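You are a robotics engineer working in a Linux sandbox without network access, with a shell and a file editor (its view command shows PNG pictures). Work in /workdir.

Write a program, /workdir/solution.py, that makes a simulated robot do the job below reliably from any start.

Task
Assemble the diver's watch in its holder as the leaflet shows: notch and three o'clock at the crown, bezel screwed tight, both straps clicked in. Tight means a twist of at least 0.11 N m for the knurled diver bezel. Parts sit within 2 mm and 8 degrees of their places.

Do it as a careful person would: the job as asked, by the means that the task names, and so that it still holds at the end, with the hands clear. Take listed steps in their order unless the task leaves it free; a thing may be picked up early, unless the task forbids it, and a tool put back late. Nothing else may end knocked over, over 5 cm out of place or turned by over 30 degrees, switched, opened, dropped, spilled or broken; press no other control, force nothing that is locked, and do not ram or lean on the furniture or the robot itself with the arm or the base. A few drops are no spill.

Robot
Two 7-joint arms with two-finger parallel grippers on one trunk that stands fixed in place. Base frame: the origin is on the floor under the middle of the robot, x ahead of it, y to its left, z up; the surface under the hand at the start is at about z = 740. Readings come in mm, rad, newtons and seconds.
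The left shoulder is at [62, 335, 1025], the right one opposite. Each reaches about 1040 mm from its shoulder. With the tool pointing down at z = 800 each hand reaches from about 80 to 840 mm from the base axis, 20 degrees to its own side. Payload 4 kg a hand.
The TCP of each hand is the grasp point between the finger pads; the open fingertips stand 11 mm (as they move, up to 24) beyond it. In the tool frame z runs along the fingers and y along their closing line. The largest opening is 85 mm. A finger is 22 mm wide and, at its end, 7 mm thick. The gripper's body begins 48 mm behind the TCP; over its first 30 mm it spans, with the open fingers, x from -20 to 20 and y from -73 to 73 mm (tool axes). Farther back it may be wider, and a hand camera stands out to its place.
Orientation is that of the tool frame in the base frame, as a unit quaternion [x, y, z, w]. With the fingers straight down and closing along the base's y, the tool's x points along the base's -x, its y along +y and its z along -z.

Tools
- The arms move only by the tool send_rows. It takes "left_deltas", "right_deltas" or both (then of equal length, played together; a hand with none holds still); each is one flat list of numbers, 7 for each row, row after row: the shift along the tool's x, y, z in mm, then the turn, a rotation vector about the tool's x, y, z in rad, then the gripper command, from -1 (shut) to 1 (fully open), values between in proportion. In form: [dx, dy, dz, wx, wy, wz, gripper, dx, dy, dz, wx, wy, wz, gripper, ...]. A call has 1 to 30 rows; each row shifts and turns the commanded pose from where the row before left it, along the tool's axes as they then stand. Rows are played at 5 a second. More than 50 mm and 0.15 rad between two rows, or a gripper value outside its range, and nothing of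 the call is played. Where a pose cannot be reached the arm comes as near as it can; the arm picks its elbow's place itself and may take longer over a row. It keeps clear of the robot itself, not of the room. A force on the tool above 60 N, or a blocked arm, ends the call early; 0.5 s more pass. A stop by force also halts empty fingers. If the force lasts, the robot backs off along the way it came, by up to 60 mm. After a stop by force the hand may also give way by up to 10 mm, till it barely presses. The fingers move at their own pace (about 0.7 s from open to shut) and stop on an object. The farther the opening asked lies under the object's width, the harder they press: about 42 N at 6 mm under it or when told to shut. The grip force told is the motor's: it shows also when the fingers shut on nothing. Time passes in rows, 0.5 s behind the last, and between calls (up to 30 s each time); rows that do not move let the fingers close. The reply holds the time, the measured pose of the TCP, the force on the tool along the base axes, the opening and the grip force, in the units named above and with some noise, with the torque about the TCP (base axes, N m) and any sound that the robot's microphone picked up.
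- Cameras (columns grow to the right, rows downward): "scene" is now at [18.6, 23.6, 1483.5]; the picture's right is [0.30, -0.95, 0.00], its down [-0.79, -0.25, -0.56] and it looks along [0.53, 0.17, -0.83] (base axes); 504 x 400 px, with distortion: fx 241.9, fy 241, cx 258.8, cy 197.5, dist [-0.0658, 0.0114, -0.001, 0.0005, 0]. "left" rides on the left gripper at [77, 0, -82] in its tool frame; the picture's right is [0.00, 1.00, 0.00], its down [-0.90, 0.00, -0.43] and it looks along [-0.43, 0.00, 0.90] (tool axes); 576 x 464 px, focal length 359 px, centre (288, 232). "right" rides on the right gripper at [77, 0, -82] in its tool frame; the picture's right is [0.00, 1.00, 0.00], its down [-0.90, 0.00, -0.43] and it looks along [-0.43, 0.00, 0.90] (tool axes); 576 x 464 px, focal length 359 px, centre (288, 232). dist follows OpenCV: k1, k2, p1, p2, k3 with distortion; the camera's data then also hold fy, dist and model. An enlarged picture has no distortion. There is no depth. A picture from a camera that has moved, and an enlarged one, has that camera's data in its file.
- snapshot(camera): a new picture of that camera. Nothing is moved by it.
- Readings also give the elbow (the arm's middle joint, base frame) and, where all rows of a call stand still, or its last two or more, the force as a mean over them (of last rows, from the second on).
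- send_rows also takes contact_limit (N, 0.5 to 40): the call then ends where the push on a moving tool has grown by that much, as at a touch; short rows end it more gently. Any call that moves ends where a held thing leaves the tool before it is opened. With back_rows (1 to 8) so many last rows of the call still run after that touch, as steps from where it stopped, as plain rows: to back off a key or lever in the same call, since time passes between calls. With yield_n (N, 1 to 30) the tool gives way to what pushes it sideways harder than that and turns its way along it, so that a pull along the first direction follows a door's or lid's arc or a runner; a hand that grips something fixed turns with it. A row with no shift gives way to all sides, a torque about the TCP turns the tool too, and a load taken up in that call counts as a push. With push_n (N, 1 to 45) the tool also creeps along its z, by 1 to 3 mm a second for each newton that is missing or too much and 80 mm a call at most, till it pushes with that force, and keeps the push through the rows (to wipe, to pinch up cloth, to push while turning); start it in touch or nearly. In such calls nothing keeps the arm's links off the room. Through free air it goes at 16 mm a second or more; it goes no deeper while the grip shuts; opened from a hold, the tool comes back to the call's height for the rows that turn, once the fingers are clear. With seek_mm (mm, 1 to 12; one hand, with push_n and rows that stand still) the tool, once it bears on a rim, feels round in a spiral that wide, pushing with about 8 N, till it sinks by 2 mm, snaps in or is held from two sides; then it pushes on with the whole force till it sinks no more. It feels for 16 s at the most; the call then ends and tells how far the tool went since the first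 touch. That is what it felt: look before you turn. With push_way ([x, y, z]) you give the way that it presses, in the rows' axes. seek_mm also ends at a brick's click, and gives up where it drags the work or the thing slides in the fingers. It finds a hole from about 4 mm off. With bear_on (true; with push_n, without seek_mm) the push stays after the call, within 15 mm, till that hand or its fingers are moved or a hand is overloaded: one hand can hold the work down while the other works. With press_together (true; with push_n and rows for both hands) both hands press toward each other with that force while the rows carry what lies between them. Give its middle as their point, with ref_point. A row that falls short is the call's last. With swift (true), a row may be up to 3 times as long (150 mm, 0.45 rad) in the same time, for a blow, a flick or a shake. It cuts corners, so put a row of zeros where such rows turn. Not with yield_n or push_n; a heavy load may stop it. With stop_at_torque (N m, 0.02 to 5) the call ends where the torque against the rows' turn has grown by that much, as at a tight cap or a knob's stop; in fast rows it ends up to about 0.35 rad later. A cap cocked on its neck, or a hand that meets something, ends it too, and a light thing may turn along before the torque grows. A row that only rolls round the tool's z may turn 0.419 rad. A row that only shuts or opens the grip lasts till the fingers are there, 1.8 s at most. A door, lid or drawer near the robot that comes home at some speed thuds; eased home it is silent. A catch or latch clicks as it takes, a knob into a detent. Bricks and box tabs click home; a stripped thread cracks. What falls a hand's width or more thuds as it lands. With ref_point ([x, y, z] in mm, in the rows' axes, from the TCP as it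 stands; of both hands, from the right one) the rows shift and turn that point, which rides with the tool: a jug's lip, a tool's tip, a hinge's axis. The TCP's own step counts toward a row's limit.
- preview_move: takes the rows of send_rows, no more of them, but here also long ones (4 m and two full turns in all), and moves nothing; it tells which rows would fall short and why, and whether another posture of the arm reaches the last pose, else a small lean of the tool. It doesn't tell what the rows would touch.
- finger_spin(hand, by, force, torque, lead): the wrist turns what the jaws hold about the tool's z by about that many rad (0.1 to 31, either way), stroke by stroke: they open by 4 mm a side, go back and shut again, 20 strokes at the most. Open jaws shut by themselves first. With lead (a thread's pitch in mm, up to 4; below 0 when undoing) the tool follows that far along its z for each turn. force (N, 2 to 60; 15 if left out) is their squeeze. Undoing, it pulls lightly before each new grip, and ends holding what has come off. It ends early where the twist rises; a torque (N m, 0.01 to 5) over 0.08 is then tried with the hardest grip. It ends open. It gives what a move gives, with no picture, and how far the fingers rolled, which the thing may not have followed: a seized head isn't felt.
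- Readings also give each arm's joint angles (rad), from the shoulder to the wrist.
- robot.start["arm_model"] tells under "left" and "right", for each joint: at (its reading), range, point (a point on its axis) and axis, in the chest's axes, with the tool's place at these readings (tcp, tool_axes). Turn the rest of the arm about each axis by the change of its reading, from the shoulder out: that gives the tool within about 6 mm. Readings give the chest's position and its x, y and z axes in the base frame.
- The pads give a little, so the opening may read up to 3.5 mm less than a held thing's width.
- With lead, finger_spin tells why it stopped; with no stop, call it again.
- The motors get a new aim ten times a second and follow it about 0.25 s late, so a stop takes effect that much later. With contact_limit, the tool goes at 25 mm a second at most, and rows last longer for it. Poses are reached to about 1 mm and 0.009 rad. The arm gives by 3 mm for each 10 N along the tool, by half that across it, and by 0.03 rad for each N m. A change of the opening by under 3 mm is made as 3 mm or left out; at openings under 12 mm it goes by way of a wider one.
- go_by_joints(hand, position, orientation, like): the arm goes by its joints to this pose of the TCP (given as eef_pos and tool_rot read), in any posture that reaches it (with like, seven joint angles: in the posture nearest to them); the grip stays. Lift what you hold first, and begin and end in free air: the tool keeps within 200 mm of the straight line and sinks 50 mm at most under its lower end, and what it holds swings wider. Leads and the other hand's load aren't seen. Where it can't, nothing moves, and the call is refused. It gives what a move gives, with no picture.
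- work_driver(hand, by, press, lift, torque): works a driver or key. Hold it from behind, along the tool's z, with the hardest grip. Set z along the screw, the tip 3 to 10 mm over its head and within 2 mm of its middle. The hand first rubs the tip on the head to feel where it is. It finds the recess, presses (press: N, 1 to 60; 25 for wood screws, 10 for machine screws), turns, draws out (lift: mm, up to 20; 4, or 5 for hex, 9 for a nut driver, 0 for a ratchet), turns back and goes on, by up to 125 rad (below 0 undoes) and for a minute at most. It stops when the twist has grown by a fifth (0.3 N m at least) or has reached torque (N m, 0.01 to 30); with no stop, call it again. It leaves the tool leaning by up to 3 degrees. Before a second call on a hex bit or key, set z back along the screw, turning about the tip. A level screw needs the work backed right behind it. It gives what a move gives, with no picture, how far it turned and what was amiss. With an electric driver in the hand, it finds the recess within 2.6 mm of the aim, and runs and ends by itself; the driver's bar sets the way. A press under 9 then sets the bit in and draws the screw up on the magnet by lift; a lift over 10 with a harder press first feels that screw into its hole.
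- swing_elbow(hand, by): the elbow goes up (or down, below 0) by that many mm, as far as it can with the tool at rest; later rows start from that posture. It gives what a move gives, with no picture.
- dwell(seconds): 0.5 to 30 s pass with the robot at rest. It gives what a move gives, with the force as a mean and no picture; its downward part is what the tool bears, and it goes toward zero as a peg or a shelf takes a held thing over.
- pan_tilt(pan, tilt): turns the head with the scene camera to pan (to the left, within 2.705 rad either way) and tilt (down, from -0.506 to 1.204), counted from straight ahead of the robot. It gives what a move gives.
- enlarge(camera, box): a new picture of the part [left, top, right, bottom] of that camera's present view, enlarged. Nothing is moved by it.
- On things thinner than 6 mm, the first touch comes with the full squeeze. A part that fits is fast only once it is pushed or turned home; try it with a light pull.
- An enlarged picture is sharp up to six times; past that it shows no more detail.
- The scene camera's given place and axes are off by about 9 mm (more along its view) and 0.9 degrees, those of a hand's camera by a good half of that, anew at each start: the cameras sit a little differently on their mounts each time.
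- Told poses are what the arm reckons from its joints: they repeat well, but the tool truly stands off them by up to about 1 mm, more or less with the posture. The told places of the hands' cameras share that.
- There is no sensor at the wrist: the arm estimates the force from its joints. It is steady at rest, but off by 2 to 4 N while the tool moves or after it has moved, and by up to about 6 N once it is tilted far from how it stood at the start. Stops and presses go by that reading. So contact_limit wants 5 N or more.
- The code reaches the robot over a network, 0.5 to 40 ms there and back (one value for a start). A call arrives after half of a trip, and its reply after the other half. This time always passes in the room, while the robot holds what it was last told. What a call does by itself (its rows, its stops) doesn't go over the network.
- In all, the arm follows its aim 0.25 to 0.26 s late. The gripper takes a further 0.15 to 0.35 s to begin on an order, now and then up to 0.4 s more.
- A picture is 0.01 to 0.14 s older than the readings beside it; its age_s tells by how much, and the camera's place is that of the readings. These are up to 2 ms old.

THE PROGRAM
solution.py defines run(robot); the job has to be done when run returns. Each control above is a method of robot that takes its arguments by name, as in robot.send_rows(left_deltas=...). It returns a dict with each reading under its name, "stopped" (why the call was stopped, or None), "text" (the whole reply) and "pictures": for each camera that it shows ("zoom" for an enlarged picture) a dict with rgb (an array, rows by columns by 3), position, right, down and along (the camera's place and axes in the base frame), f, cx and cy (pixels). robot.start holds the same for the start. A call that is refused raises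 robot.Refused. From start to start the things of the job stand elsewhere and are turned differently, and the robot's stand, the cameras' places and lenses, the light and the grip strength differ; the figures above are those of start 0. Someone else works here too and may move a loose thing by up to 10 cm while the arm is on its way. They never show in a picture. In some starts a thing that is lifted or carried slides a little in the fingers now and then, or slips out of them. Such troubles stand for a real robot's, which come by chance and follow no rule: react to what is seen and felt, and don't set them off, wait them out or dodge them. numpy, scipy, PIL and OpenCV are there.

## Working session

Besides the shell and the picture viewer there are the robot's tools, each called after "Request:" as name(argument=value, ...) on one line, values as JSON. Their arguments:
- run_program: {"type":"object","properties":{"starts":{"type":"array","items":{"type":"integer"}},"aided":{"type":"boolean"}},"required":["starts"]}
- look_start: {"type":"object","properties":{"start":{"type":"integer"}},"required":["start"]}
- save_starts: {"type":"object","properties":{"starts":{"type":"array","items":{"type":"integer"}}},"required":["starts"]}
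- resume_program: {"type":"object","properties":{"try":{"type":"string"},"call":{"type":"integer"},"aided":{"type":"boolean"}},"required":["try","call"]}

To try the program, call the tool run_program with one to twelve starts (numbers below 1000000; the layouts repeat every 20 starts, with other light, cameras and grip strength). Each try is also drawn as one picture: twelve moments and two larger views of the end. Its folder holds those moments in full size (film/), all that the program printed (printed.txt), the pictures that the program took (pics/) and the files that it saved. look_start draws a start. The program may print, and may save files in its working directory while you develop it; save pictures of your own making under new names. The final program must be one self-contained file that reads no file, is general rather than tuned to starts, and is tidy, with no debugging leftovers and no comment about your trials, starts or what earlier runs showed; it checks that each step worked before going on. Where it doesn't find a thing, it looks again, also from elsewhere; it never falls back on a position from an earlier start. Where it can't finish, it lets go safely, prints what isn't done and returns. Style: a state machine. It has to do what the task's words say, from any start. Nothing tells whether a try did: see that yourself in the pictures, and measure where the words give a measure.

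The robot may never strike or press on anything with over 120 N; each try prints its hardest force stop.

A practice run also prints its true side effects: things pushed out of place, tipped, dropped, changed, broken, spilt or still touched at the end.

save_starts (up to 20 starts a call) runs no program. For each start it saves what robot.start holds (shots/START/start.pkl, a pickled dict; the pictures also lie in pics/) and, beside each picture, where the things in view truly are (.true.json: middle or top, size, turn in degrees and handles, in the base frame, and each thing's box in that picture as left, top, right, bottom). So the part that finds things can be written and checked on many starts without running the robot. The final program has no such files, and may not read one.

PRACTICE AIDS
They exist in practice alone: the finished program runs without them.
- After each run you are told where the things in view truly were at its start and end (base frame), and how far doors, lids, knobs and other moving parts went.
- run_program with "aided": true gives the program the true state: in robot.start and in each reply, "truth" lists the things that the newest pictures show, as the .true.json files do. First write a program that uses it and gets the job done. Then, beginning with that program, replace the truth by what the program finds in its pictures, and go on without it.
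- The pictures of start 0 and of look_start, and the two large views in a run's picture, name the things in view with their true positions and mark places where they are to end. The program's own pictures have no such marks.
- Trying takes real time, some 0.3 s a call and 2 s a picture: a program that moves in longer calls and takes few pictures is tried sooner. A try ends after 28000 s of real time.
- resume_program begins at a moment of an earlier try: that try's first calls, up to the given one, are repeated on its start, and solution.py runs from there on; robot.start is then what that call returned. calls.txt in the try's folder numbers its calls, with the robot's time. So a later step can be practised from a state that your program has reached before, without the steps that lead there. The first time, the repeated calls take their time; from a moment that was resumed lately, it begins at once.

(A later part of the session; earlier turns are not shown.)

Request:
run_program(starts=[230,231,232,233,234,235,236,237,238,239,240,241])

```text
start 230: the program ran to its end; ended at 842 s after 669 calls; force stops 0; side effects: none; picture: runs/077_start230/film.png
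truly, at the start (base frame, mm): steel diver case middle [679.0, 284.0, 765.0], turned -94.0 degrees; notched casing ring middle [647.0, 361.0, 761.0], turned -94.0 degrees; blue dial movement middle [586.0, 291.0, 763.0], turned -94.0 degrees; stemmed diver crown middle [692.0, 59.0, 763.0], turned -81.0 degrees; orange dial ring middle [537.0, 369.0, 760.0], turned -94.0 degrees; thick diver crystal middle [497.0, 298.0, 761.0], turned -94.0 degrees; knurled diver bezel middle [703.0, -18.0, 763.0], turned -81.0 degrees; short diver strap middle [557.0, 33.0, 762.0], turned -81.0 degrees; long diver strap middle [565.0, -39.0, 761.0], turned -81.0 degrees; clock battery middle [457.0, -227.0, 761.0], turned -90.0 degrees; case parts board middle [594.0, 327.0, 750.0], turned -94.0 degrees; strap parts board middle [604.0, 3.0, 752.0], turned -81.0 degrees; rubber shaft washer middle [457.0, -305.0, 760.0], turned -90.0 degrees; washer board middle [457.0, -315.0, 750.0], turned -90.0 degrees; brass shaft washer middle [457.0, -360.0, 760.0], turned -90.0 degrees
truly, at the end (base frame, mm): steel diver case middle [570.0, 156.0, 770.0], turned -90.0 degrees; notched casing ring middle [569.0, 156.0, 768.0], turned -91.0 degrees; blue dial movement middle [570.0, 156.0, 769.0], turned -90.0 degrees; stemmed diver crown middle [570.0, 136.0, 768.0], turned -90.0 degrees; orange dial ring middle [570.0, 157.0, 773.0], turned -90.0 degrees; thick diver crystal middle [570.0, 156.0, 775.0], turned -90.0 degrees; knurled diver bezel middle [570.0, 156.0, 775.0], turned -164.0 degrees; short diver strap middle [639.0, 157.0, 769.0], turned -89.0 degrees; long diver strap middle [488.0, 156.0, 768.0], turned -90.0 degrees; strap parts board middle [604.0, 3.0, 752.0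], turned -81.0 degrees; case parts board middle [594.0, 327.0, 750.0], turned -94.0 degrees; knurled shaft nut middle [457.0, -415.0, 762.0], turned -90.0 degrees; brass shaft washer middle [457.0, -360.0, 760.0], turned -90.0 degrees; rubber shaft washer middle [457.0, -305.0, 760.0], turned -90.0 degrees; washer board middle [457.0, -315.0, 750.0], turned -90.0 degrees; clock battery middle [457.0, -227.0, 761.0], turned -90.0 degrees
The watch is assembled.

start 231: the program ran to its end; ended at 772 s after 595 calls; force stops 0; side effects: none; picture: runs/077_start231/film.png
truly, at the start (base frame, mm): steel diver case middle [534.0, 264.0, 765.0], turned -88.0 degrees; notched casing ring middle [493.0, 336.0, 761.0], turned -88.0 degrees; blue dial movement middle [441.0, 260.0, 763.0], turned -88.0 degrees; stemmed diver crown middle [555.0, 79.0, 763.0], turned -87.0 degrees; orange dial ring middle [383.0, 332.0, 760.0], turned -88.0 degrees; thick diver crystal middle [351.0, 257.0, 761.0], turned -88.0 degrees; knurled diver bezel middle [559.0, 1.0, 763.0], turned -87.0 degrees; short diver strap middle [418.0, 66.0, 762.0], turned -87.0 degrees; long diver strap middle [419.0, -6.0, 761.0], turned -87.0 degrees; strap parts board middle [462.0, 33.0, 752.0], turned -87.0 degrees; clock battery middle [357.0, -227.0, 761.0], turned -90.0 degrees; case parts board middle [445.0, 296.0, 750.0], turned -88.0 degrees; rubber shaft washer middle [357.0, -305.0, 760.0], turned -90.0 degrees; washer board middle [357.0, -315.0, 750.0], turned -90.0 degrees; brass shaft washer middle [357.0, -360.0, 760.0], turned -90.0 degrees; blue dial pan middle [520.0, -330.0, 760.0], turned -90.0 degrees
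truly, at the end (base frame, mm): steel diver case middle [470.0, 156.0, 770.0], turned -90.0 degrees; notched casing ring middle [470.0, 156.0, 768.0], turned -90.0 degrees; blue dial movement middle [470.0, 156.0, 769.0], turned -91.0 degrees; stemmed diver crown middle [470.0, 136.0, 768.0], turned -88.0 degrees; orange dial ring middle [470.0, 156.0, 773.0], turned -91.0 degrees; thick diver crystal middle [470.0, 156.0, 775.0], turned -89.0 degrees; knurled diver bezel middle [470.0, 156.0, 775.0], turned -126.0 degrees; short diver strap middle [539.0, 156.0, 769.0], turned -90.0 degrees; long diver strap middle [389.0, 156.0, 768.0], turned -89.0 degrees; strap parts board middle [462.0, 33.0, 752.0], turned -87.0 degrees; case parts board middle [445.0, 296.0, 750.0], turned -88.0 degrees; knurled shaft nut middle [357.0, -415.0, 762.0], turned -90.0 degrees; brass shaft washer middle [357.0, -360.0, 760.0], turned -90.0 degrees; rubber shaft washer middle [357.0, -305.0, 760.0], turned -90.0 degrees; washer board middle [357.0, -315.0, 750.0], turned -90.0 degrees; clock battery middle [357.0, -227.0, 761.0], turned -90.0 degrees
The watch is assembled.

start 232: the program ran to its end; ended at 970 s after 707 calls; force stops 0; side effects: none; picture: runs/077_start232/film.png
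truly, at the start (base frame, mm): steel diver case middle [548.0, 285.0, 765.0], turned -85.0 degrees; notched casing ring middle [504.0, 355.0, 761.0], turned -85.0 degrees; blue dial movement middle [456.0, 277.0, 763.0], turned -85.0 degrees; stemmed diver crown middle [548.0, -8.0, 763.0], turned -114.0 degrees; orange dial ring middle [394.0, 345.0, 760.0], turned -85.0 degrees; thick diver crystal middle [366.0, 268.0, 761.0], turned -85.0 degrees; knurled diver bezel middle [517.0, -79.0, 763.0], turned -114.0 degrees; short diver strap middle [420.0, 42.0, 762.0], turned -114.0 degrees; long diver strap middle [388.0, -23.0, 761.0], turned -114.0 degrees; strap parts board middle [444.0, -8.0, 752.0], turned -114.0 degrees; case parts board middle [457.0, 313.0, 750.0], turned -85.0 degrees; clock battery middle [307.0, -227.0, 761.0], turned -90.0 degrees; leaflet middle [745.0, 197.0, 873.0], turned -92.0 degrees; rubber shaft washer middle [307.0, -305.0, 760.0], turned -90.0 degrees; washer board middle [307.0, -315.0, 750.0], turned -90.0 degrees; blue dial pan middle [470.0, -330.0, 760.0], turned -90.0 degrees
truly, at the end (base frame, mm): steel diver case middle [420.0, 156.0, 770.0], turned -90.0 degrees; notched casing ring middle [420.0, 156.0, 768.0], turned -92.0 degrees; blue dial movement middle [420.0, 156.0, 769.0], turned -93.0 degrees; stemmed diver crown middle [420.0, 136.0, 768.0], turned -90.0 degrees; orange dial ring middle [420.0, 156.0, 773.0], turned -90.0 degrees; thick diver crystal middle [420.0, 156.0, 775.0], turned -92.0 degrees; knurled diver bezel middle [420.0, 156.0, 775.0], turned -120.0 degrees; short diver strap middle [489.0, 157.0, 769.0], turned -89.0 degrees; long diver strap middle [339.0, 157.0, 768.0], turned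 -91.0 degrees; case parts board middle [458.0, 313.0, 750.0], turned -85.0 degrees; strap parts board middle [444.0, -8.0, 752.0], turned -114.0 degrees; knurled shaft nut middle [307.0, -415.0, 762.0], turned -90.0 degrees; brass shaft washer middle [307.0, -360.0, 760.0], turned -90.0 degrees; rubber shaft washer middle [307.0, -305.0, 760.0], turned -90.0 degrees; blue dial pan middle [470.0, -330.0, 760.0], turned -90.0 degrees; washer board middle [307.0, -315.0, 750.0], turned -90.0 degrees
SET_DOWN, case: stopped in row 5 (left hand): the held thing left the tool; the commanded pose is now the measured one
CHECK, case: the case is not seated in the holder
The watch is assembled.

start 233: the program ran to its end; ended at 871 s after 673 calls; force stops 0; side effects: none; picture: runs/077_start233/film.png
truly, at the start (base frame, mm): steel diver case middle [615.0, 305.0, 765.0], turned -105.0 degrees; notched casing ring middle [598.0, 387.0, 761.0], turned -105.0 degrees; blue dial movement middle [525.0, 330.0, 763.0], turned -105.0 degrees; stemmed diver crown middle [609.0, 28.0, 763.0], turned -110.0 degrees; orange dial ring middle [492.0, 416.0, 760.0], turned -105.0 degrees; thick diver crystal middle [439.0, 354.0, 761.0], turned -105.0 degrees; knurled diver bezel middle [582.0, -45.0, 763.0], turned -110.0 degrees; short diver strap middle [477.0, 69.0, 762.0], turned -110.0 degrees; long diver strap middle [451.0, 2.0, 761.0], turned -110.0 degrees; clock battery middle [407.0, -177.0, 761.0], turned -90.0 degrees; strap parts board middle [505.0, 21.0, 752.0], turned -110.0 degrees; case parts board middle [540.0, 363.0, 750.0], turned -105.0 degrees; rubber shaft washer middle [407.0, -255.0, 760.0], turned -90.0 degrees; washer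 board middle [407.0, -265.0, 750.0], turned -90.0 degrees; brass shaft washer middle [407.0, -310.0, 760.0], turned -90.0 degrees; blue dial pan middle [570.0, -280.0, 760.0], turned -90.0 degrees
truly, at the end (base frame, mm): steel diver case middle [520.0, 206.0, 770.0], turned -90.0 degrees; notched casing ring middle [520.0, 206.0, 768.0], turned -90.0 degrees; blue dial movement middle [520.0, 206.0, 769.0], turned -90.0 degrees; stemmed diver crown middle [520.0, 186.0, 768.0], turned -90.0 degrees; orange dial ring middle [520.0, 206.0, 773.0], turned -91.0 degrees; thick diver crystal middle [521.0, 206.0, 775.0], turned -87.0 degrees; knurled diver bezel middle [520.0, 206.0, 775.0], turned -133.0 degrees; short diver strap middle [589.0, 206.0, 769.0], turned -90.0 degrees; long diver strap middle [439.0, 207.0, 768.0], turned -91.0 degrees; case parts board middle [540.0, 363.0, 750.0], turned -105.0 degrees; strap parts board middle [505.0, 21.0, 752.0], turned -110.0 degrees; knurled shaft nut middle [407.0, -365.0, 762.0], turned -90.0 degrees; brass shaft washer middle [407.0, -310.0, 760.0], turned -90.0 degrees; rubber shaft washer middle [407.0, -255.0, 760.0], turned -90.0 degrees; washer board middle [407.0, -265.0, 750.0], turned -90.0 degrees; leaflet middle [826.0, 262.0, 873.0], turned -92.0 degrees
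The watch is assembled.

start 234: the program ran to its end; ended at 846 s after 635 calls; force stops 0; side effects: none; picture: runs/077_start234/film.png
truly, at the start (base frame, mm): steel diver case middle [514.0, 252.0, 765.0], turned -87.0 degrees; notched casing ring middle [471.0, 324.0, 761.0], turned -87.0 degrees; blue dial movement middle [421.0, 247.0, 763.0], turned -87.0 degrees; stemmed diver crown middle [590.0, -23.0, 763.0], turned -116.0 degrees; orange dial ring middle [362.0, 317.0, 760.0], turned -87.0 degrees; thick diver crystal middle [331.0, 242.0, 761.0], turned -87.0 degrees; knurled diver bezel middle [555.0, -93.0, 763.0], turned -116.0 degrees; short diver strap middle [464.0, 33.0, 762.0], turned -116.0 degrees; long diver strap middle [430.0, -31.0, 761.0], turned -116.0 degrees; strap parts board middle [486.0, -18.0, 752.0], turned -116.0 degrees; case parts board middle [424.0, 283.0, 750.0], turned -87.0 degrees; clock battery middle [357.0, -227.0, 761.0], turned -90.0 degrees; blue dial pan middle [520.0, -330.0, 760.0], turned -90.0 degrees; dial rest middle [520.0, -330.0, 746.0], turned -90.0 degrees; rubber shaft washer middle [357.0, -305.0, 760.0], turned -90.0 degrees; washer board middle [357.0, -315.0, 750.0], turned -90.0 degrees
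truly, at the end (base frame, mm): steel diver case middle [470.0, 156.0, 770.0], turned -90.0 degrees; notched casing ring middle [471.0, 156.0, 768.0], turned -90.0 degrees; blue dial movement middle [470.0, 156.0, 769.0], turned -91.0 degrees; stemmed diver crown middle [470.0, 136.0, 768.0], turned -91.0 degrees; orange dial ring middle [470.0, 156.0, 773.0], turned -92.0 degrees; thick diver crystal middle [470.0, 156.0, 775.0], turned -92.0 degrees; knurled diver bezel middle [470.0, 156.0, 775.0], turned -122.0 degrees; short diver strap middle [539.0, 156.0, 769.0], turned -90.0 degrees; long diver strap middle [389.0, 156.0, 768.0], turned -90.0 degrees; case parts board middle [424.0, 283.0, 750.0], turned -87.0 degrees; strap parts board middle [486.0, -18.0, 752.0], turned -116.0 degrees; blue dial pan middle [520.0, -330.0, 760.0], turned -90.0 degrees; dial rest middle [520.0, -330.0, 746.0], turned -90.0 degrees; wooden clock case middle [529.0, -515.0, 751.0], turned -90.0 degrees; knurled shaft nut middle [357.0, -415.0, 762.0], turned -90.0 degrees; brass shaft washer middle [357.0, -360.0, 760.0], turned -90.0 degrees
SLIDE_IN, crown: stopped in row 5 (left hand): the held thing left the tool; the commanded pose is now the measured one
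CHECK, crown: it is not at its seat
The watch is assembled.

start 235: the program ran to its end; ended at 790 s after 609 calls; force stops 0; side effects: none; picture: runs/077_start235/film.png
truly, at the start (base frame, mm): steel diver case middle [620.0, 250.0, 765.0], turned -99.0 degrees; notched casing ring middle [593.0, 329.0, 761.0], turned -99.0 degrees; blue dial movement middle [528.0, 264.0, 763.0], turned -99.0 degrees; orange dial ring middle [484.0, 346.0, 760.0], turned -99.0 degrees; thick diver crystal middle [439.0, 278.0, 761.0], turned -99.0 degrees; knurled diver bezel middle [659.0, -39.0, 763.0], turned -82.0 degrees; short diver strap middle [512.0, 13.0, 762.0], turned -82.0 degrees; long diver strap middle [520.0, -59.0, 761.0], turned -82.0 degrees; knurled shaft nut middle [457.0, -415.0, 762.0], turned -90.0 degrees; wooden clock case middle [629.0, -515.0, 751.0], turned -90.0 degrees; case parts board middle [538.0, 299.0, 750.0], turned -99.0 degrees; brass shaft washer middle [457.0, -360.0, 760.0], turned -90.0 degrees; rubber shaft washer middle [457.0, -305.0, 760.0], turned -90.0 degrees; washer board middle [457.0, -315.0, 750.0], turned -90.0 degrees; blue dial pan middle [620.0, -330.0, 760.0], turned -90.0 degrees; clock battery middle [457.0, -227.0, 761.0], turned -90.0 degrees
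truly, at the end (base frame, mm): steel diver case middle [570.0, 156.0, 770.0], turned -90.0 degrees; notched casing ring middle [570.0, 156.0, 768.0], turned -91.0 degrees; blue dial movement middle [570.0, 156.0, 769.0], turned -92.0 degrees; stemmed diver crown middle [570.0, 136.0, 768.0], turned -90.0 degrees; orange dial ring middle [570.0, 156.0, 773.0], turned -92.0 degrees; thick diver crystal middle [570.0, 156.0, 775.0], turned -90.0 degrees; knurled diver bezel middle [570.0, 156.0, 775.0], turned -166.0 degrees; short diver strap middle [639.0, 157.0, 769.0], turned -89.0 degrees; long diver strap middle [488.0, 157.0, 768.0], turned -91.0 degrees; case parts board middle [538.0, 299.0, 750.0], turned -99.0 degrees; strap parts board middle [560.0, -17.0, 752.0], turned -82.0 degrees; knurled shaft nut middle [457.0, -415.0, 762.0], turned -90.0 degrees; brass shaft washer middle [457.0, -360.0, 760.0], turned -90.0 degrees; rubber shaft washer middle [457.0, -305.0, 760.0], turned -90.0 degrees; washer board middle [457.0, -315.0, 750.0], turned -90.0 degrees; blue dial pan middle [620.0, -330.0, 760.0], turned -90.0 degrees
The watch is assembled.

start 236: the program ran to its end; ended at 974 s after 778 calls; force stops 0; side effects: none; picture: runs/077_start236/film.png
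truly, at the start (base frame, mm): steel diver case middle [575.0, 335.0, 765.0], turned -97.0 degrees; notched casing ring middle [547.0, 413.0, 761.0], turned -97.0 degrees; blue dial movement middle [483.0, 346.0, 763.0], turned -97.0 degrees; stemmed diver crown middle [624.0, 171.0, 763.0], turned -75.0 degrees; orange dial ring middle [438.0, 427.0, 760.0], turned -97.0 degrees; thick diver crystal middle [394.0, 358.0, 761.0], turned -97.0 degrees; knurled diver bezel middle [644.0, 97.0, 763.0], turned -75.0 degrees; short diver strap middle [492.0, 131.0, 762.0], turned -75.0 degrees; long diver strap middle [509.0, 61.0, 761.0], turned -75.0 degrees; wooden clock case middle [579.0, -415.0, 751.0], turned -90.0 degrees; knurled shaft nut middle [407.0, -315.0, 762.0], turned -90.0 degrees; brass shaft washer middle [407.0, -260.0, 760.0], turned -90.0 degrees; leaflet middle [814.0, -415.0, 873.0], turned -90.0 degrees; blue dial pan middle [570.0, -230.0, 760.0], turned -90.0 degrees; dial rest middle [570.0, -230.0, 746.0], turned -90.0 degrees; case parts board middle [493.0, 382.0, 750.0], turned -97.0 degrees
truly, at the end (base frame, mm): steel diver case middle [520.0, 256.0, 770.0], turned -90.0 degrees; notched casing ring middle [519.0, 256.0, 768.0], turned -90.0 degrees; blue dial movement middle [520.0, 256.0, 769.0], turned -92.0 degrees; stemmed diver crown middle [520.0, 236.0, 768.0], turned -90.0 degrees; orange dial ring middle [520.0, 256.0, 773.0], turned -93.0 degrees; thick diver crystal middle [520.0, 256.0, 775.0], turned -94.0 degrees; knurled diver bezel middle [520.0, 256.0, 775.0], turned -125.0 degrees; short diver strap middle [589.0, 256.0, 769.0], turned -90.0 degrees; long diver strap middle [438.0, 255.0, 768.0], turned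 -89.0 degrees; case parts board middle [493.0, 382.0, 750.0], turned -97.0 degrees; strap parts board middle [543.0, 107.0, 752.0], turned -75.0 degrees; wooden clock case middle [579.0, -415.0, 751.0], turned -90.0 degrees; knurled shaft nut middle [407.0, -315.0, 762.0], turned -90.0 degrees; brass shaft washer middle [407.0, -260.0, 760.0], turned -90.0 degrees; blue dial pan middle [570.0, -230.0, 760.0], turned -90.0 degrees; dial rest middle [570.0, -230.0, 746.0], turned -90.0 degrees
The watch is assembled.

start 237: the program ran to its end; ended at 755 s after 572 calls; force stops 0; side effects: none; picture: runs/077_start237/film.png
truly, at the start (base frame, mm): steel diver case middle [598.0, 296.0, 765.0], turned -77.0 degrees; notched casing ring middle [544.0, 359.0, 761.0], turned -77.0 degrees; blue dial movement middle [508.0, 274.0, 763.0], turned -77.0 degrees; stemmed diver crown middle [566.0, 72.0, 763.0], turned -79.0 degrees; orange dial ring middle [437.0, 334.0, 760.0], turned -77.0 degrees; thick diver crystal middle [420.0, 253.0, 761.0], turned -77.0 degrees; knurled diver bezel middle [582.0, -4.0, 763.0], turned -79.0 degrees; short diver strap middle [433.0, 40.0, 762.0], turned -79.0 degrees; long diver strap middle [444.0, -32.0, 761.0], turned -79.0 degrees; strap parts board middle [481.0, 13.0, 752.0], turned -79.0 degrees; case parts board middle [505.0, 310.0, 750.0], turned -77.0 degrees; clock battery middle [407.0, -227.0, 761.0], turned -90.0 degrees; rubber shaft washer middle [407.0, -305.0, 760.0], turned -90.0 degrees; washer board middle [407.0, -315.0, 750.0], turned -90.0 degrees
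truly, at the end (base frame, mm): steel diver case middle [520.0, 156.0, 770.0], turned -90.0 degrees; notched casing ring middle [519.0, 156.0, 768.0], turned -90.0 degrees; blue dial movement middle [520.0, 156.0, 769.0], turned -91.0 degrees; stemmed diver crown middle [520.0, 136.0, 768.0], turned -89.0 degrees; orange dial ring middle [520.0, 156.0, 773.0], turned -90.0 degrees; thick diver crystal middle [520.0, 156.0, 775.0], turned -92.0 degrees; knurled diver bezel middle [520.0, 156.0, 775.0], turned -122.0 degrees; short diver strap middle [589.0, 156.0, 769.0], turned -91.0 degrees; long diver strap middle [438.0, 157.0, 768.0], turned -91.0 degrees; strap parts board middle [481.0, 13.0, 752.0], turned -79.0 degrees; case parts board middle [505.0, 310.0, 750.0], turned -77.0 degrees; knurled shaft nut middle [407.0, -415.0, 762.0], turned -90.0 degrees; brass shaft washer middle [407.0, -360.0, 760.0], turned -90.0 degrees; rubber shaft washer middle [407.0, -305.0, 760.0], turned -90.0 degrees; washer board middle [407.0, -315.0, 750.0], turned -90.0 degrees; clock battery middle [407.0, -227.0, 761.0], turned -90.0 degrees
The watch is assembled.

start 238: the program ran to its end; ended at 840 s after 663 calls; force stops 0; side effects: none; picture: runs/077_start238/film.png
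truly, at the start (base frame, mm): steel diver case middle [628.0, 296.0, 765.0], turned -103.0 degrees; notched casing ring middle [608.0, 377.0, 761.0], turned -103.0 degrees; blue dial movement middle [538.0, 317.0, 763.0], turned -103.0 degrees; stemmed diver crown middle [572.0, 64.0, 763.0], turned -107.0 degrees; orange dial ring middle [501.0, 402.0, 760.0], turned -103.0 degrees; thick diver crystal middle [450.0, 338.0, 761.0], turned -103.0 degrees; knurled diver bezel middle [549.0, -10.0, 763.0], turned -107.0 degrees; short diver strap middle [439.0, 98.0, 762.0], turned -107.0 degrees; long diver strap middle [415.0, 30.0, 761.0], turned -107.0 degrees; strap parts board middle [469.0, 52.0, 752.0], turned -107.0 degrees; clock battery middle [407.0, -177.0, 761.0], turned -90.0 degrees; case parts board middle [551.0, 351.0, 750.0], turned -103.0 degrees; rubber shaft washer middle [407.0, -255.0, 760.0], turned -90.0 degrees; washer board middle [407.0, -265.0, 750.0], turned -90.0 degrees; brass shaft washer middle [407.0, -310.0, 760.0], turned -90.0 degrees; blue dial pan middle [570.0, -280.0, 760.0], turned -90.0 degrees
truly, at the end (base frame, mm): steel diver case middle [520.0, 206.0, 770.0], turned -90.0 degrees; notched casing ring middle [520.0, 206.0, 768.0], turned -91.0 degrees; blue dial movement middle [520.0, 206.0, 769.0], turned -91.0 degrees; stemmed diver crown middle [520.0, 187.0, 768.0], turned -89.0 degrees; orange dial ring middle [520.0, 206.0, 773.0], turned -92.0 degrees; thick diver crystal middle [520.0, 206.0, 775.0], turned -92.0 degrees; knurled diver bezel middle [520.0, 206.0, 775.0], turned -123.0 degrees; short diver strap middle [589.0, 206.0, 769.0], turned -90.0 degrees; long diver strap middle [438.0, 207.0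, 768.0], turned -91.0 degrees; strap parts board middle [469.0, 52.0, 752.0], turned -107.0 degrees; case parts board middle [551.0, 351.0, 750.0], turned -103.0 degrees; knurled shaft nut middle [407.0, -365.0, 762.0], turned -90.0 degrees; brass shaft washer middle [407.0, -310.0, 760.0], turned -90.0 degrees; rubber shaft washer middle [407.0, -255.0, 760.0], turned -90.0 degrees; washer board middle [407.0, -265.0, 750.0], turned -90.0 degrees; clock battery middle [407.0, -177.0, 761.0], turned -90.0 degrees
SET_DOWN, case: something is in the way of the hand
SET_DOWN, case: something is in the way of the hand
SET_DOWN, case: something is in the way of the hand
The watch is assembled.

start 239: the program ran to its end; ended at 820 s after 632 calls; force stops 0; side effects: none; picture: runs/077_start239/film.png
truly, at the start (base frame, mm): steel diver case middle [534.0, 286.0, 765.0], turned -96.0 degrees; notched casing ring middle [504.0, 364.0, 761.0], turned -96.0 degrees; blue dial movement middle [442.0, 296.0, 763.0], turned -96.0 degrees; stemmed diver crown middle [497.0, 107.0, 763.0], turned -69.0 degrees; orange dial ring middle [395.0, 375.0, 760.0], turned -96.0 degrees; thick diver crystal middle [352.0, 305.0, 761.0], turned -96.0 degrees; knurled diver bezel middle [525.0, 35.0, 763.0], turned -69.0 degrees; short diver strap middle [371.0, 52.0, 762.0], turned -69.0 degrees; long diver strap middle [395.0, -16.0, 761.0], turned -69.0 degrees; strap parts board middle [424.0, 34.0, 752.0], turned -69.0 degrees; clock battery middle [357.0, -177.0, 761.0], turned -90.0 degrees; rubber shaft washer middle [357.0, -255.0, 760.0], turned -90.0 degrees; case parts board middle [450.0, 331.0, 750.0], turned -96.0 degrees; washer board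 middle [357.0, -265.0, 750.0], turned -90.0 degrees; blue dial pan middle [520.0, -280.0, 760.0], turned -90.0 degrees; dial rest middle [520.0, -280.0, 746.0], turned -90.0 degrees
truly, at the end (base frame, mm): steel diver case middle [470.0, 206.0, 770.0], turned -90.0 degrees; notched casing ring middle [470.0, 206.0, 768.0], turned -90.0 degrees; blue dial movement middle [470.0, 206.0, 769.0], turned -93.0 degrees; stemmed diver crown middle [470.0, 186.0, 768.0], turned -90.0 degrees; orange dial ring middle [470.0, 206.0, 773.0], turned -90.0 degrees; thick diver crystal middle [470.0, 206.0, 775.0], turned -92.0 degrees; knurled diver bezel middle [470.0, 206.0, 775.0], turned -123.0 degrees; short diver strap middle [539.0, 206.0, 769.0], turned -90.0 degrees; long diver strap middle [389.0, 207.0, 768.0], turned -90.0 degrees; case parts board middle [450.0, 331.0, 750.0], turned -96.0 degrees; strap parts board middle [424.0, 34.0, 752.0], turned -69.0 degrees; knurled shaft nut middle [357.0, -365.0, 762.0], turned -90.0 degrees; brass shaft washer middle [357.0, -310.0, 760.0], turned -90.0 degrees; rubber shaft washer middle [357.0, -255.0, 760.0], turned -90.0 degrees; washer board middle [357.0, -265.0, 750.0], turned -90.0 degrees; blue dial pan middle [520.0, -280.0, 760.0], turned -90.0 degrees
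The watch is assembled.

start 240: the program ran to its end; ended at 787 s after 623 calls; force stops 0; side effects: none; picture: runs/077_start240/film.png
truly, at the start (base frame, mm): steel diver case middle [610.0, 238.0, 765.0], turned -101.0 degrees; notched casing ring middle [586.0, 318.0, 761.0], turned -101.0 degrees; blue dial movement middle [518.0, 255.0, 763.0], turned -101.0 degrees; stemmed diver crown middle [607.0, 64.0, 763.0], turned -99.0 degrees; orange dial ring middle [478.0, 338.0, 760.0], turned -101.0 degrees; thick diver crystal middle [430.0, 272.0, 761.0], turned -101.0 degrees; knurled diver bezel middle [595.0, -12.0, 763.0], turned -99.0 degrees; short diver strap middle [470.0, 81.0, 762.0], turned -99.0 degrees; long diver strap middle [456.0, 10.0, 761.0], turned -99.0 degrees; strap parts board middle [507.0, 38.0, 752.0], turned -99.0 degrees; clock battery middle [407.0, -227.0, 761.0], turned -90.0 degrees; blue dial pan middle [570.0, -330.0, 760.0], turned -90.0 degrees; rubber shaft washer middle [407.0, -305.0, 760.0], turned -90.0 degrees; dial rest middle [570.0, -330.0, 746.0], turned -90.0 degrees; washer board middle [407.0, -315.0, 750.0], turned -90.0 degrees; case parts board middle [530.0, 290.0, 750.0], turned -101.0 degrees
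truly, at the end (base frame, mm): steel diver case middle [520.0, 156.0, 770.0], turned -90.0 degrees; notched casing ring middle [520.0, 156.0, 768.0], turned -90.0 degrees; blue dial movement middle [520.0, 156.0, 769.0], turned -90.0 degrees; stemmed diver crown middle [520.0, 136.0, 768.0], turned -90.0 degrees; orange dial ring middle [520.0, 156.0, 773.0], turned -91.0 degrees; thick diver crystal middle [520.0, 156.0, 775.0], turned -90.0 degrees; knurled diver bezel middle [520.0, 156.0, 775.0], turned -117.0 degrees; short diver strap middle [589.0, 157.0, 769.0], turned -89.0 degrees; long diver strap middle [438.0, 157.0, 768.0], turned -91.0 degrees; strap parts board middle [507.0, 38.0, 752.0], turned -99.0 degrees; case parts board middle [530.0, 290.0, 750.0], turned -101.0 degrees; blue dial pan middle [570.0, -330.0, 760.0], turned -90.0 degrees; dial rest middle [570.0, -330.0, 746.0], turned -90.0 degrees; knurled shaft nut middle [407.0, -415.0, 762.0], turned -90.0 degrees; brass shaft washer middle [407.0, -360.0, 760.0], turned -90.0 degrees; rubber shaft washer middle [407.0, -305.0, 760.0], turned -90.0 degrees
SET_DOWN, casing ring: stopped in row 9 (left hand): the held thing left the tool; the commanded pose is now the measured one
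The watch is assembled.

start 241: the program ran to its end; ended at 825 s after 645 calls; force stops 0; side effects: none; picture: runs/077_start241/film.png
truly, at the start (base frame, mm): steel diver case middle [662.0, 268.0, 765.0], turned -86.0 degrees; notched casing ring middle [619.0, 339.0, 761.0], turned -86.0 degrees; blue dial movement middle [569.0, 261.0, 763.0], turned -86.0 degrees; stemmed diver crown middle [619.0, 17.0, 763.0], turned -86.0 degrees; orange dial ring middle [509.0, 331.0, 760.0], turned -86.0 degrees; thick diver crystal middle [480.0, 255.0, 761.0], turned -86.0 degrees; knurled diver bezel middle [624.0, -60.0, 763.0], turned -86.0 degrees; short diver strap middle [482.0, 3.0, 762.0], turned -86.0 degrees; long diver strap middle [484.0, -69.0, 761.0], turned -86.0 degrees; clock battery middle [457.0, -227.0, 761.0], turned -90.0 degrees; strap parts board middle [527.0, -31.0, 752.0], turned -86.0 degrees; rubber shaft washer middle [457.0, -305.0, 760.0], turned -90.0 degrees; case parts board middle [572.0, 297.0, 750.0], turned -86.0 degrees; washer board middle [457.0, -315.0, 750.0], turned -90.0 degrees; brass shaft washer middle [457.0, -360.0, 760.0], turned -90.0 degrees; blue dial pan middle [620.0, -330.0, 760.0], turned -90.0 degrees
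truly, at the end (base frame, mm): steel diver case middle [570.0, 156.0, 770.0], turned -90.0 degrees; notched casing ring middle [571.0, 156.0, 768.0], turned -91.0 degrees; blue dial movement middle [570.0, 156.0, 769.0], turned -92.0 degrees; stemmed diver crown middle [570.0, 137.0, 768.0], turned -89.0 degrees; orange dial ring middle [570.0, 157.0, 773.0], turned -91.0 degrees; thick diver crystal middle [570.0, 156.0, 775.0], turned -92.0 degrees; knurled diver bezel middle [570.0, 156.0, 775.0], turned -125.0 degrees; short diver strap middle [639.0, 157.0, 769.0], turned -89.0 degrees; long diver strap middle [489.0, 153.0, 768.0], turned -86.0 degrees; case parts board middle [572.0, 297.0, 750.0], turned -86.0 degrees; strap parts board middle [527.0, -31.0, 752.0], turned -86.0 degrees; knurled shaft nut middle [457.0, -415.0, 762.0], turned -90.0 degrees; brass shaft washer middle [457.0, -360.0, 760.0], turned -90.0 degrees; rubber shaft washer middle [457.0, -305.0, 760.0], turned -90.0 degrees; washer board middle [457.0, -315.0, 750.0], turned -90.0 degrees; leaflet middle [846.0, 187.0, 873.0], turned -93.0 degrees
The watch is assembled.
```

```bash
cd /workdir; grep -h FINAL runs/077_*/log.txt | awk '{printf "%s %s %s %s %s %s %s %s | ", $2,$4,$5,$6,$7,$8,$9,$10; if (NR%2==0) print ""}'; awk '/^LAY_ON long/{p=1} p' runs/077_start241/log.txt | grep -v "^    fit case" | cut -c1-170 | head -70
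```

```text
short [-1.03 0.34 0.43] yaw 1.2 tilt 0.4 | long [ 0.39 -1.59 -0.5 ] yaw 0.4 | 
short [-0.16 0.35 0.61] yaw -0.0 tilt 0.5 | long [ 0.3 -0.33 0.02] yaw 0.6 tilt | 
short [-0.33 0.09 0.86] yaw 0.7 tilt 0.2 | long [-1.45 -1.24 -0.69] yaw -0.9 tilt 0.9 | 
short [0.24 0.42 0.99] yaw 0.0 tilt 0.3 | long [-1.22 -0.25 0.3 ] yaw -0.9 tilt | 
short [0.66 0.41 0.86] yaw -0.5 tilt 0.4 | long [-0.87 -0.42 0.61] yaw -1.0 tilt 0.7 | 
short [-0.53 0.28 0.34] yaw 0.5 tilt 1.1 | long [-1.48 -0.44 -0.34] yaw -1.0 tilt 1.4 | 
short [0.36 0.08 0.8 ] yaw -0.4 tilt | long [ 0.96 -0.52 0.9 ] yaw 0.8 | 
short [0.31 0.52 0.16] yaw -0.7 tilt 0.7 | long [-1.1 -0.05 0.57] yaw -0.8 tilt 0.5 | 
short [-0.01 0.12 1.02] yaw 0.3 tilt 0.4 | long [-1.09 -0.45 0.28] yaw -1.0 tilt 1.0 | 
short [-0.33 0.32 0.41] yaw -0.2 tilt 1.6 | long [-0.87 -0.37 0.06] yaw -0.4 tilt 0.8 | 
short [-0.17 0.16 1.08] yaw 0.8 tilt 0.2 | long [-1.25 -0.06 0.2 ] yaw -0.9 tilt | 
short [-0.28 0.47 0.77] yaw 0.9 tilt 0.3 | long [ 2.85 -0.23 0.03] yaw 3.2 tilt | 
LAY_ON long strap  call 541 t 700 cpu 49 w 23.5/19.9 
      . 542 tips [222.22 -47.11  20.18] b 93.7 F [-0.6 -1.  -0.2] Mz -0.12 w 23.5 19.9
      . 543 tips [ -0.43 -43.66  20.58] b 89.7 F [-2.3  1.  -0.2] Mz 0.05 w 23.5 19.3
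    fit long strap [68] [ -0.71 -80.93  23.02] yaw -0.6 tilt 0.6 met 0.61 moved [0.72 0.12 0.06] [ 0.03 -0.69  0.23]
    fit long strap [68] [ -0.7  -80.68  22.92] yaw -0.6 tilt 0.4 met 0.64 moved [ 0.99  0.15 -0.04] [ 0.   -0.4   0.26]
      . 545 tips [  0.22 -46.32  10.18] b 90.2 F [-1.7 -1.8  0. ] Mz 0.17 w 23.5 19.4
      . 546 tips [ -0.18 -44.47   5.68] b 90.2 F [-0.1 -0.5  0.7] Mz 0.14 w 23.5 19.8
    land 1 [-0.11  0.1  -0.34] yaw 0.16 F [-0.5  0.1  0.7]
      . 547 tips [ -0.08 -44.32   6.08] b 90.3 F [-0.12 -0.5   0.63] Mz 0.14 w 23.5 19.7
      . 548 tips [ -0.28 -43.22   3.78] b 90.3 F [ 1.52 -0.91 -1.11] Mz 0.09 w 23.5 19.7
      . 549 tips [ -0.18 -43.12   1.68] b 90.3 F [1.07 2.97 0.34] Mz 0.2 w 23.5 19.7
      . 550 tips [ -0.08 -42.02   0.88] b 90.3 F [-0.33  1.72  3.8 ] Mz 0.06 w 23.5 19.6
      . 551 tips [  0.02 -41.92   0.68] b 90.2 F [-1.15  0.35  8.83] Mz 0.03 w 23.5 19.9
      . 552 tips [  0.02 -41.82   0.98] b 90.3 F [-0.5  2.4  1.9] Mz 0.05 w 23.5 19.6
      . 553 tips [  0.02 -41.93   1.49] b 90.3 F [-0.39  2.75  1.27] Mz 0.06 w 31.7 0.1
CHECK long strap  call 553 t 713 cpu 49 w 31.7/0.1 
    fit long strap [69, 70] [ -0.04 -80.7    3.21] yaw -0.1 tilt 1.1 met 0.53 moved [-0.15  0.11 -0.09] [ 0.89  0.72 -0.09]
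    fit long strap [69, 70] [ -0.08 -80.7    3.16] yaw -0.2 tilt 1.4 met 0.53 moved [-0.2   0.11 -1.14] [ 1.    0.92 -0.17]
    fit long strap [69, 70] [ -0.05 -80.7    3.22] yaw -0.2 tilt 1.3 met 0.53 moved [-0.16  0.1  -5.08] [ 0.99  0.86 -0.15]
    fit long strap [69, 70] [  0.58 -80.17  10.87] yaw -0.8 tilt 9.1 met 0.18 moved [ 0.47  0.64 -1.43] [ 0.11  9.08 -0.8 ]
CLICK long strap  call 560 t 721 cpu 51 w 84.7/0.1 
      . 562 tips [  0.47 -37.43  34.21] b 45.0 F [-0.7  2.4 -1.7] Mz 0.16 w 84.7 0.1
      . 563 tips [  0.01 -35.41  34.01] b 89.9 F [1.1 0.2 0. ] Mz 0.15 w 84.7 0.0
      . 564 tips [  0.03 -35.31  21.  ] b 89.9 F [1.07 0.23 0.  ] Mz 0.15 w 0.0 26.6
      . 565 tips [ -0.07 -35.41  12.5 ] b 89.9 F [2.  1.3 1.2] Mz -0.08 w 0.0 26.4
      . 566 tips [  0.03 -35.41   9.4 ] b 89.9 F [0.1 1.9 0.6] Mz 0.03 w 0.0 26.0
      . 567 tips [  0.13 -35.41   9.8 ] b 89.9 F [ 1.5 -0.2 -2.3] Mz 0.02 w 0.0 27.1
    land 2 [ 0.15 -0.01 -0.2 ] yaw -0.05 F [-0.2 -1.5 -2.3]
      . 568 tips [  0.13 -35.41   9.9 ] b 89.9 F [ 1.51 -0.15 -2.28] Mz 0.01 w 0.0 26.6
      . 569 tips [  0.68 -33.25   8.  ] b 89.9 F [ 0.66 -1.41  0.48] Mz 0.07 w 0.0 26.3
      . 570 tips [  1.48 -33.05   7.4 ] b 89.8 F [ 1.21 -8.15  5.64] Mz 0.06 w 0.0 30.5
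      . 571 tips [  1.43 -33.01   7.3 ] b 89.7 F [ 3.01 -5.81  8.73] Mz 0.12 w 0.0 30.9
      . 572 tips [  1.28 -33.01   7.2 ] b 89.7 F [ 3.62 -8.04 12.66] Mz 0.12 w 0.0 31.6
      . 573 tips [  1.08 -32.86   7.1 ] b 89.7 F [ 3.05 -9.51 16.54] Mz 0.12 w 0.0 30.7
      . 574 tips [  0.83 -32.76   7.  ] b 89.7 F [  3.41 -12.47  22.17] Mz 0.12 w 0.0 30.4
      . 575 tips [  0.67 -32.71   6.8 ] b 89.6 F [  4.21 -13.42  25.5 ] Mz 0.11 w 0.0 31.2
      ! 576 send_rows ['heard: snap']
      . 576 tips [  0.57 -33.06   6.4 ] b 89.6 F [  3.77 -16.32  29.94] Mz 0.13 w 0.0 30.8
      . 577 tips [  0.53 -33.76   6.4 ] b 89.9 F [-0.7  1.   2. ] Mz 0.14 w 0.0 26.2
NEXT long strap  call 577 t 745 cpu 51 w 0.0/26.2 
SQUARE   call 577 t 745 cpu 51 w 0.0/26.2 
      . 578 tips [  0.18 -33.16  20.7 ] b 89.9 F [ 0.4 -0.6 -0.9] Mz 0.03 w 0.0 26.0
      . 579 tips [-22.28   3.4   34.18] b 45.0 F [-0.7  0.1 -1.3] Mz 0.07 w 85.1 0.1
      . 580 tips [-44.54  40.19  34.58] b 0.0 F [-0.7 -0.5 -1. ] Mz 0.09 w 85.1 0.1
      . 583 tips [ 0.61  0.54 35.18] b 0.1 F [-0.1  1.3  1.8] Mz 0.22 w 85.1 0.2
      . 585 tips [ 0.4   0.68 25.5 ] b 0.1 F [-0.04  1.34  1.72] Mz 0.21 w 54.3 0.0
      . 586 tips [ 0.3   1.88 10.4 ] b -1.8 F [-1.3 -1.1 -1.6] Mz 0.16 w 54.3 0.1
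      . 587 tips [ 0.7   1.18 10.2 ] b -2.3 F [-0.9  1.1 -1.5] Mz 0.12 w 54.3 0.1
      . 588 tips [ 0.7   1.28 10.5 ] b -2.3 F [-0.1  1.5  0.3] Mz -0.06 w 54.3 0.1
      . 589 tips [0.8  1.38 9.7 ] b -2.3 F [-0.4  2.3  1.6] Mz 0.34 w 54.3 0.0
      . 590 tips [-0.4   1.48 10.1 ] b -2.3 F [ 2.   3.  -1.7] Mz 0.09 w 54.3 0.1
      . 591 tips [-0.    0.28  9.7 ] b -2.3 F [-1.   3.  -0.3] Mz 0.04 w 54.3 0.0
      . 592 tips [ 0.8   0.58 10.3 ] b -2.3 F [-0.3  0.5  0.2] Mz 0.03 w 54.3 0.1
      . 593 tips [0.7  0.88 9.6 ] b -2.3 F [-0.7  1.1 -0.2] Mz 0.12 w 54.3 0.1
      . 594 tips [ 0.2   1.68 10.  ] b -1.8 F [-0.5  0.4 -0.6] Mz 0.01 w 54.3 0.0
      . 595 tips [0.2  1.58 9.9 ] b -1.8 F [-1.2  0.4 -1.3] Mz 0.25 w 54.3 0.0
    land 10 [ 0.42  0.09 -0.13] yaw 0.34 F [ 0.4  1.2 -1.3]
      . 596 tips [0.14 1.33 8.73] b -2.3 F [-0.37  0.58 -1.52] Mz 0.19 w 46.9 19.7
      . 597 tips [0.2  0.32 8.93] b -0.2 F [-0.2  1.8 -0.6] Mz -0.03 w 46.9 19.6
      . 598 tips [ 0.2   0.42 10.3 ] b -0.2 F [-0.38  1.56 -0.7 ] Mz -0.03 w 54.3 0.1
      . 599 tips [ 0.4   0.28 20.9 ] b -0.2 F [-2.6  0.8  0.3] Mz 0.16 w 54.3 0.1
      . 601 tips [-45.24  40.36  34.68] b -0.2 F [ 0.7 -0.2 -0.1] Mz 0.1 w 85.1 0.0
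      . 604 tips [-0.22  0.34 34.28] b -0.2 F [ 0.4  1.1 -0.6] Mz 0.02 w 85.1 0.1
NUDGE   call 605 t 776 cpu 54 w 85.1/0.1 
      . 607 tips [55.88  0.84 34.88] b 0.3 F [ 1.1 -0.   0.7] Mz 0.21 w 85.1 0.1
      . 608 tips [55.79  0.96 21.  ] b 0.7 F [-0.23  1.24  0.4 ] Mz -0.08 w 0.0 24.1
      . 609 tips [55.09  0.76  2.3 ] b 0.7 F [-1.2 -0.2 -0.1] Mz 0.25 w 0.0 23.9
      . 610 tips [44.39  0.78  2.4 ] b 0.7 F [-0.3  1.6  1.4] Mz -0.01 w 0.0 23.6
      . 611 tips [44.49  0.68  2.3 ] b 0.7 F [-0.19  1.58  1.37] Mz -0.01 w 0.0 24.3
      . 612 tips [42.49  0.48  2.4 ] b 0.7 F [-0.44  0.48  0.71] Mz -0.04 w 0.0 23.9
```

```bash
cd /workdir; awk '/^PICK case/{p=1} /^FIND casing/{p=0} p' runs/077_start238/log.txt | cut -c1-190 | head -50
```

```text
PICK case  call 51 t 83 cpu 24 w 85.3/0.1 
    grip of part [628.73 295.61 759.31] yaw -103.4 tilt 0.0 side -13 tips [0. 0. 3.] w 46.3 pitch 0  grounded False
    land 8 [0.41 0.15 0.23] yaw 0.03 F [ 0.  -2.5  0.3]
SET_DOWN case  call 64 t 101 cpu 24 w 46.4/18.3 
    fit case [17] [ 0.12  0.18 20.47] yaw 0.9 tilt 3.6 met 0.22 moved [ 0.38 -0.    0.06] [-0.04 -3.52 -1.01]
    fit case [17] [ 0.17  0.37 17.92] yaw -2.0 tilt 1.2 met 0.37 moved [0.33 0.05 2.58] [-0.08  1.34  1.87]
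    land 3 [ 0.51 -0.24  1.92] yaw 0.16 F [ 0.2 -2.9  9.6]
  TROUBLE Trouble('something is in the way of the hand')
RECOVER case  call 71 t 110 cpu 25 w 44.3/36.6 
SET_DOWN case  call 72 t 111 cpu 25 w 44.3/36.4 
    fit case [18] [-0.35  0.19 18.24] yaw 0.3 tilt 0.7 met 0.35 moved [ 0.06 -0.11 -0.02] [ 0.05  0.5  -0.07]
    fit case [18] [-0.72  0.6  18.44] yaw 2.6 tilt 0.9 met 0.40 moved [ 0.59 -0.55 -0.23] [-0.87 -0.74 -2.28]
    land 3 [ 0.7  -0.57  1.04] yaw -0.23 F [-1.6 -4.4  9.3]
  TROUBLE Trouble('something is in the way of the hand')
RECOVER case  call 79 t 118 cpu 25 w 44.3/36.6 
SET_DOWN case  call 80 t 119 cpu 25 w 44.3/35.9 
    fit case [19] [-0.71 -0.75 17.  ] yaw -0.2 tilt 0.7 met 0.34 moved [-0.36 -0.01 -0.04] [ 0.22 -0.66  0.1 ]
    fit case [19] [-1.38 -0.5  17.2 ] yaw 1.7 tilt 1.6 met 0.50 moved [-0.1  -0.84 -0.25] [-1.65 -0.63 -1.78]
    land 12 [0.88 0.45 0.23] yaw -0.03 F [ 0.8 -0.5 14.6]
  TROUBLE Trouble('something is in the way of the hand')
RECOVER case  call 96 t 136 cpu 25 w 44.3/36.7 
SET_DOWN case  call 97 t 137 cpu 25 w 44.3/36.9 
    fit case [20] [ 1.1  -1.   14.18] yaw -0.1 tilt 0.6 met 0.55 moved [-0.03 -0.11  0.04] [-0.55 -0.15 -0.13]
    fit case [20] [ 1.1  -1.13 14.04] yaw -0.0 tilt 0.9 met 0.57 moved [-0.14 -0.14  0.18] [-0.86 -0.35 -0.19]
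    land 12 [ 0.38 -0.67  0.3 ] yaw -0.24 F [-3.2 -2.2 17.3]
CHECK case  call 114 t 156 cpu 26 w 54.7/0.0 
    fit case [21, 22] [ 0.42 -0.03  0.  ] yaw -0.0 tilt 0.0 met 0.49 moved [ 0.42 -0.03  0.  ] [-0.    0.   -0.03]
    fit case [21, 22] [0.71 0.02 0.63] yaw 0.1 tilt 0.4 met 0.56 moved [0.29 0.05 0.63] [-0.11 -0.44  0.15]
NEXT case  call 120 t 162 cpu 27 w 85.0/0.0 
```

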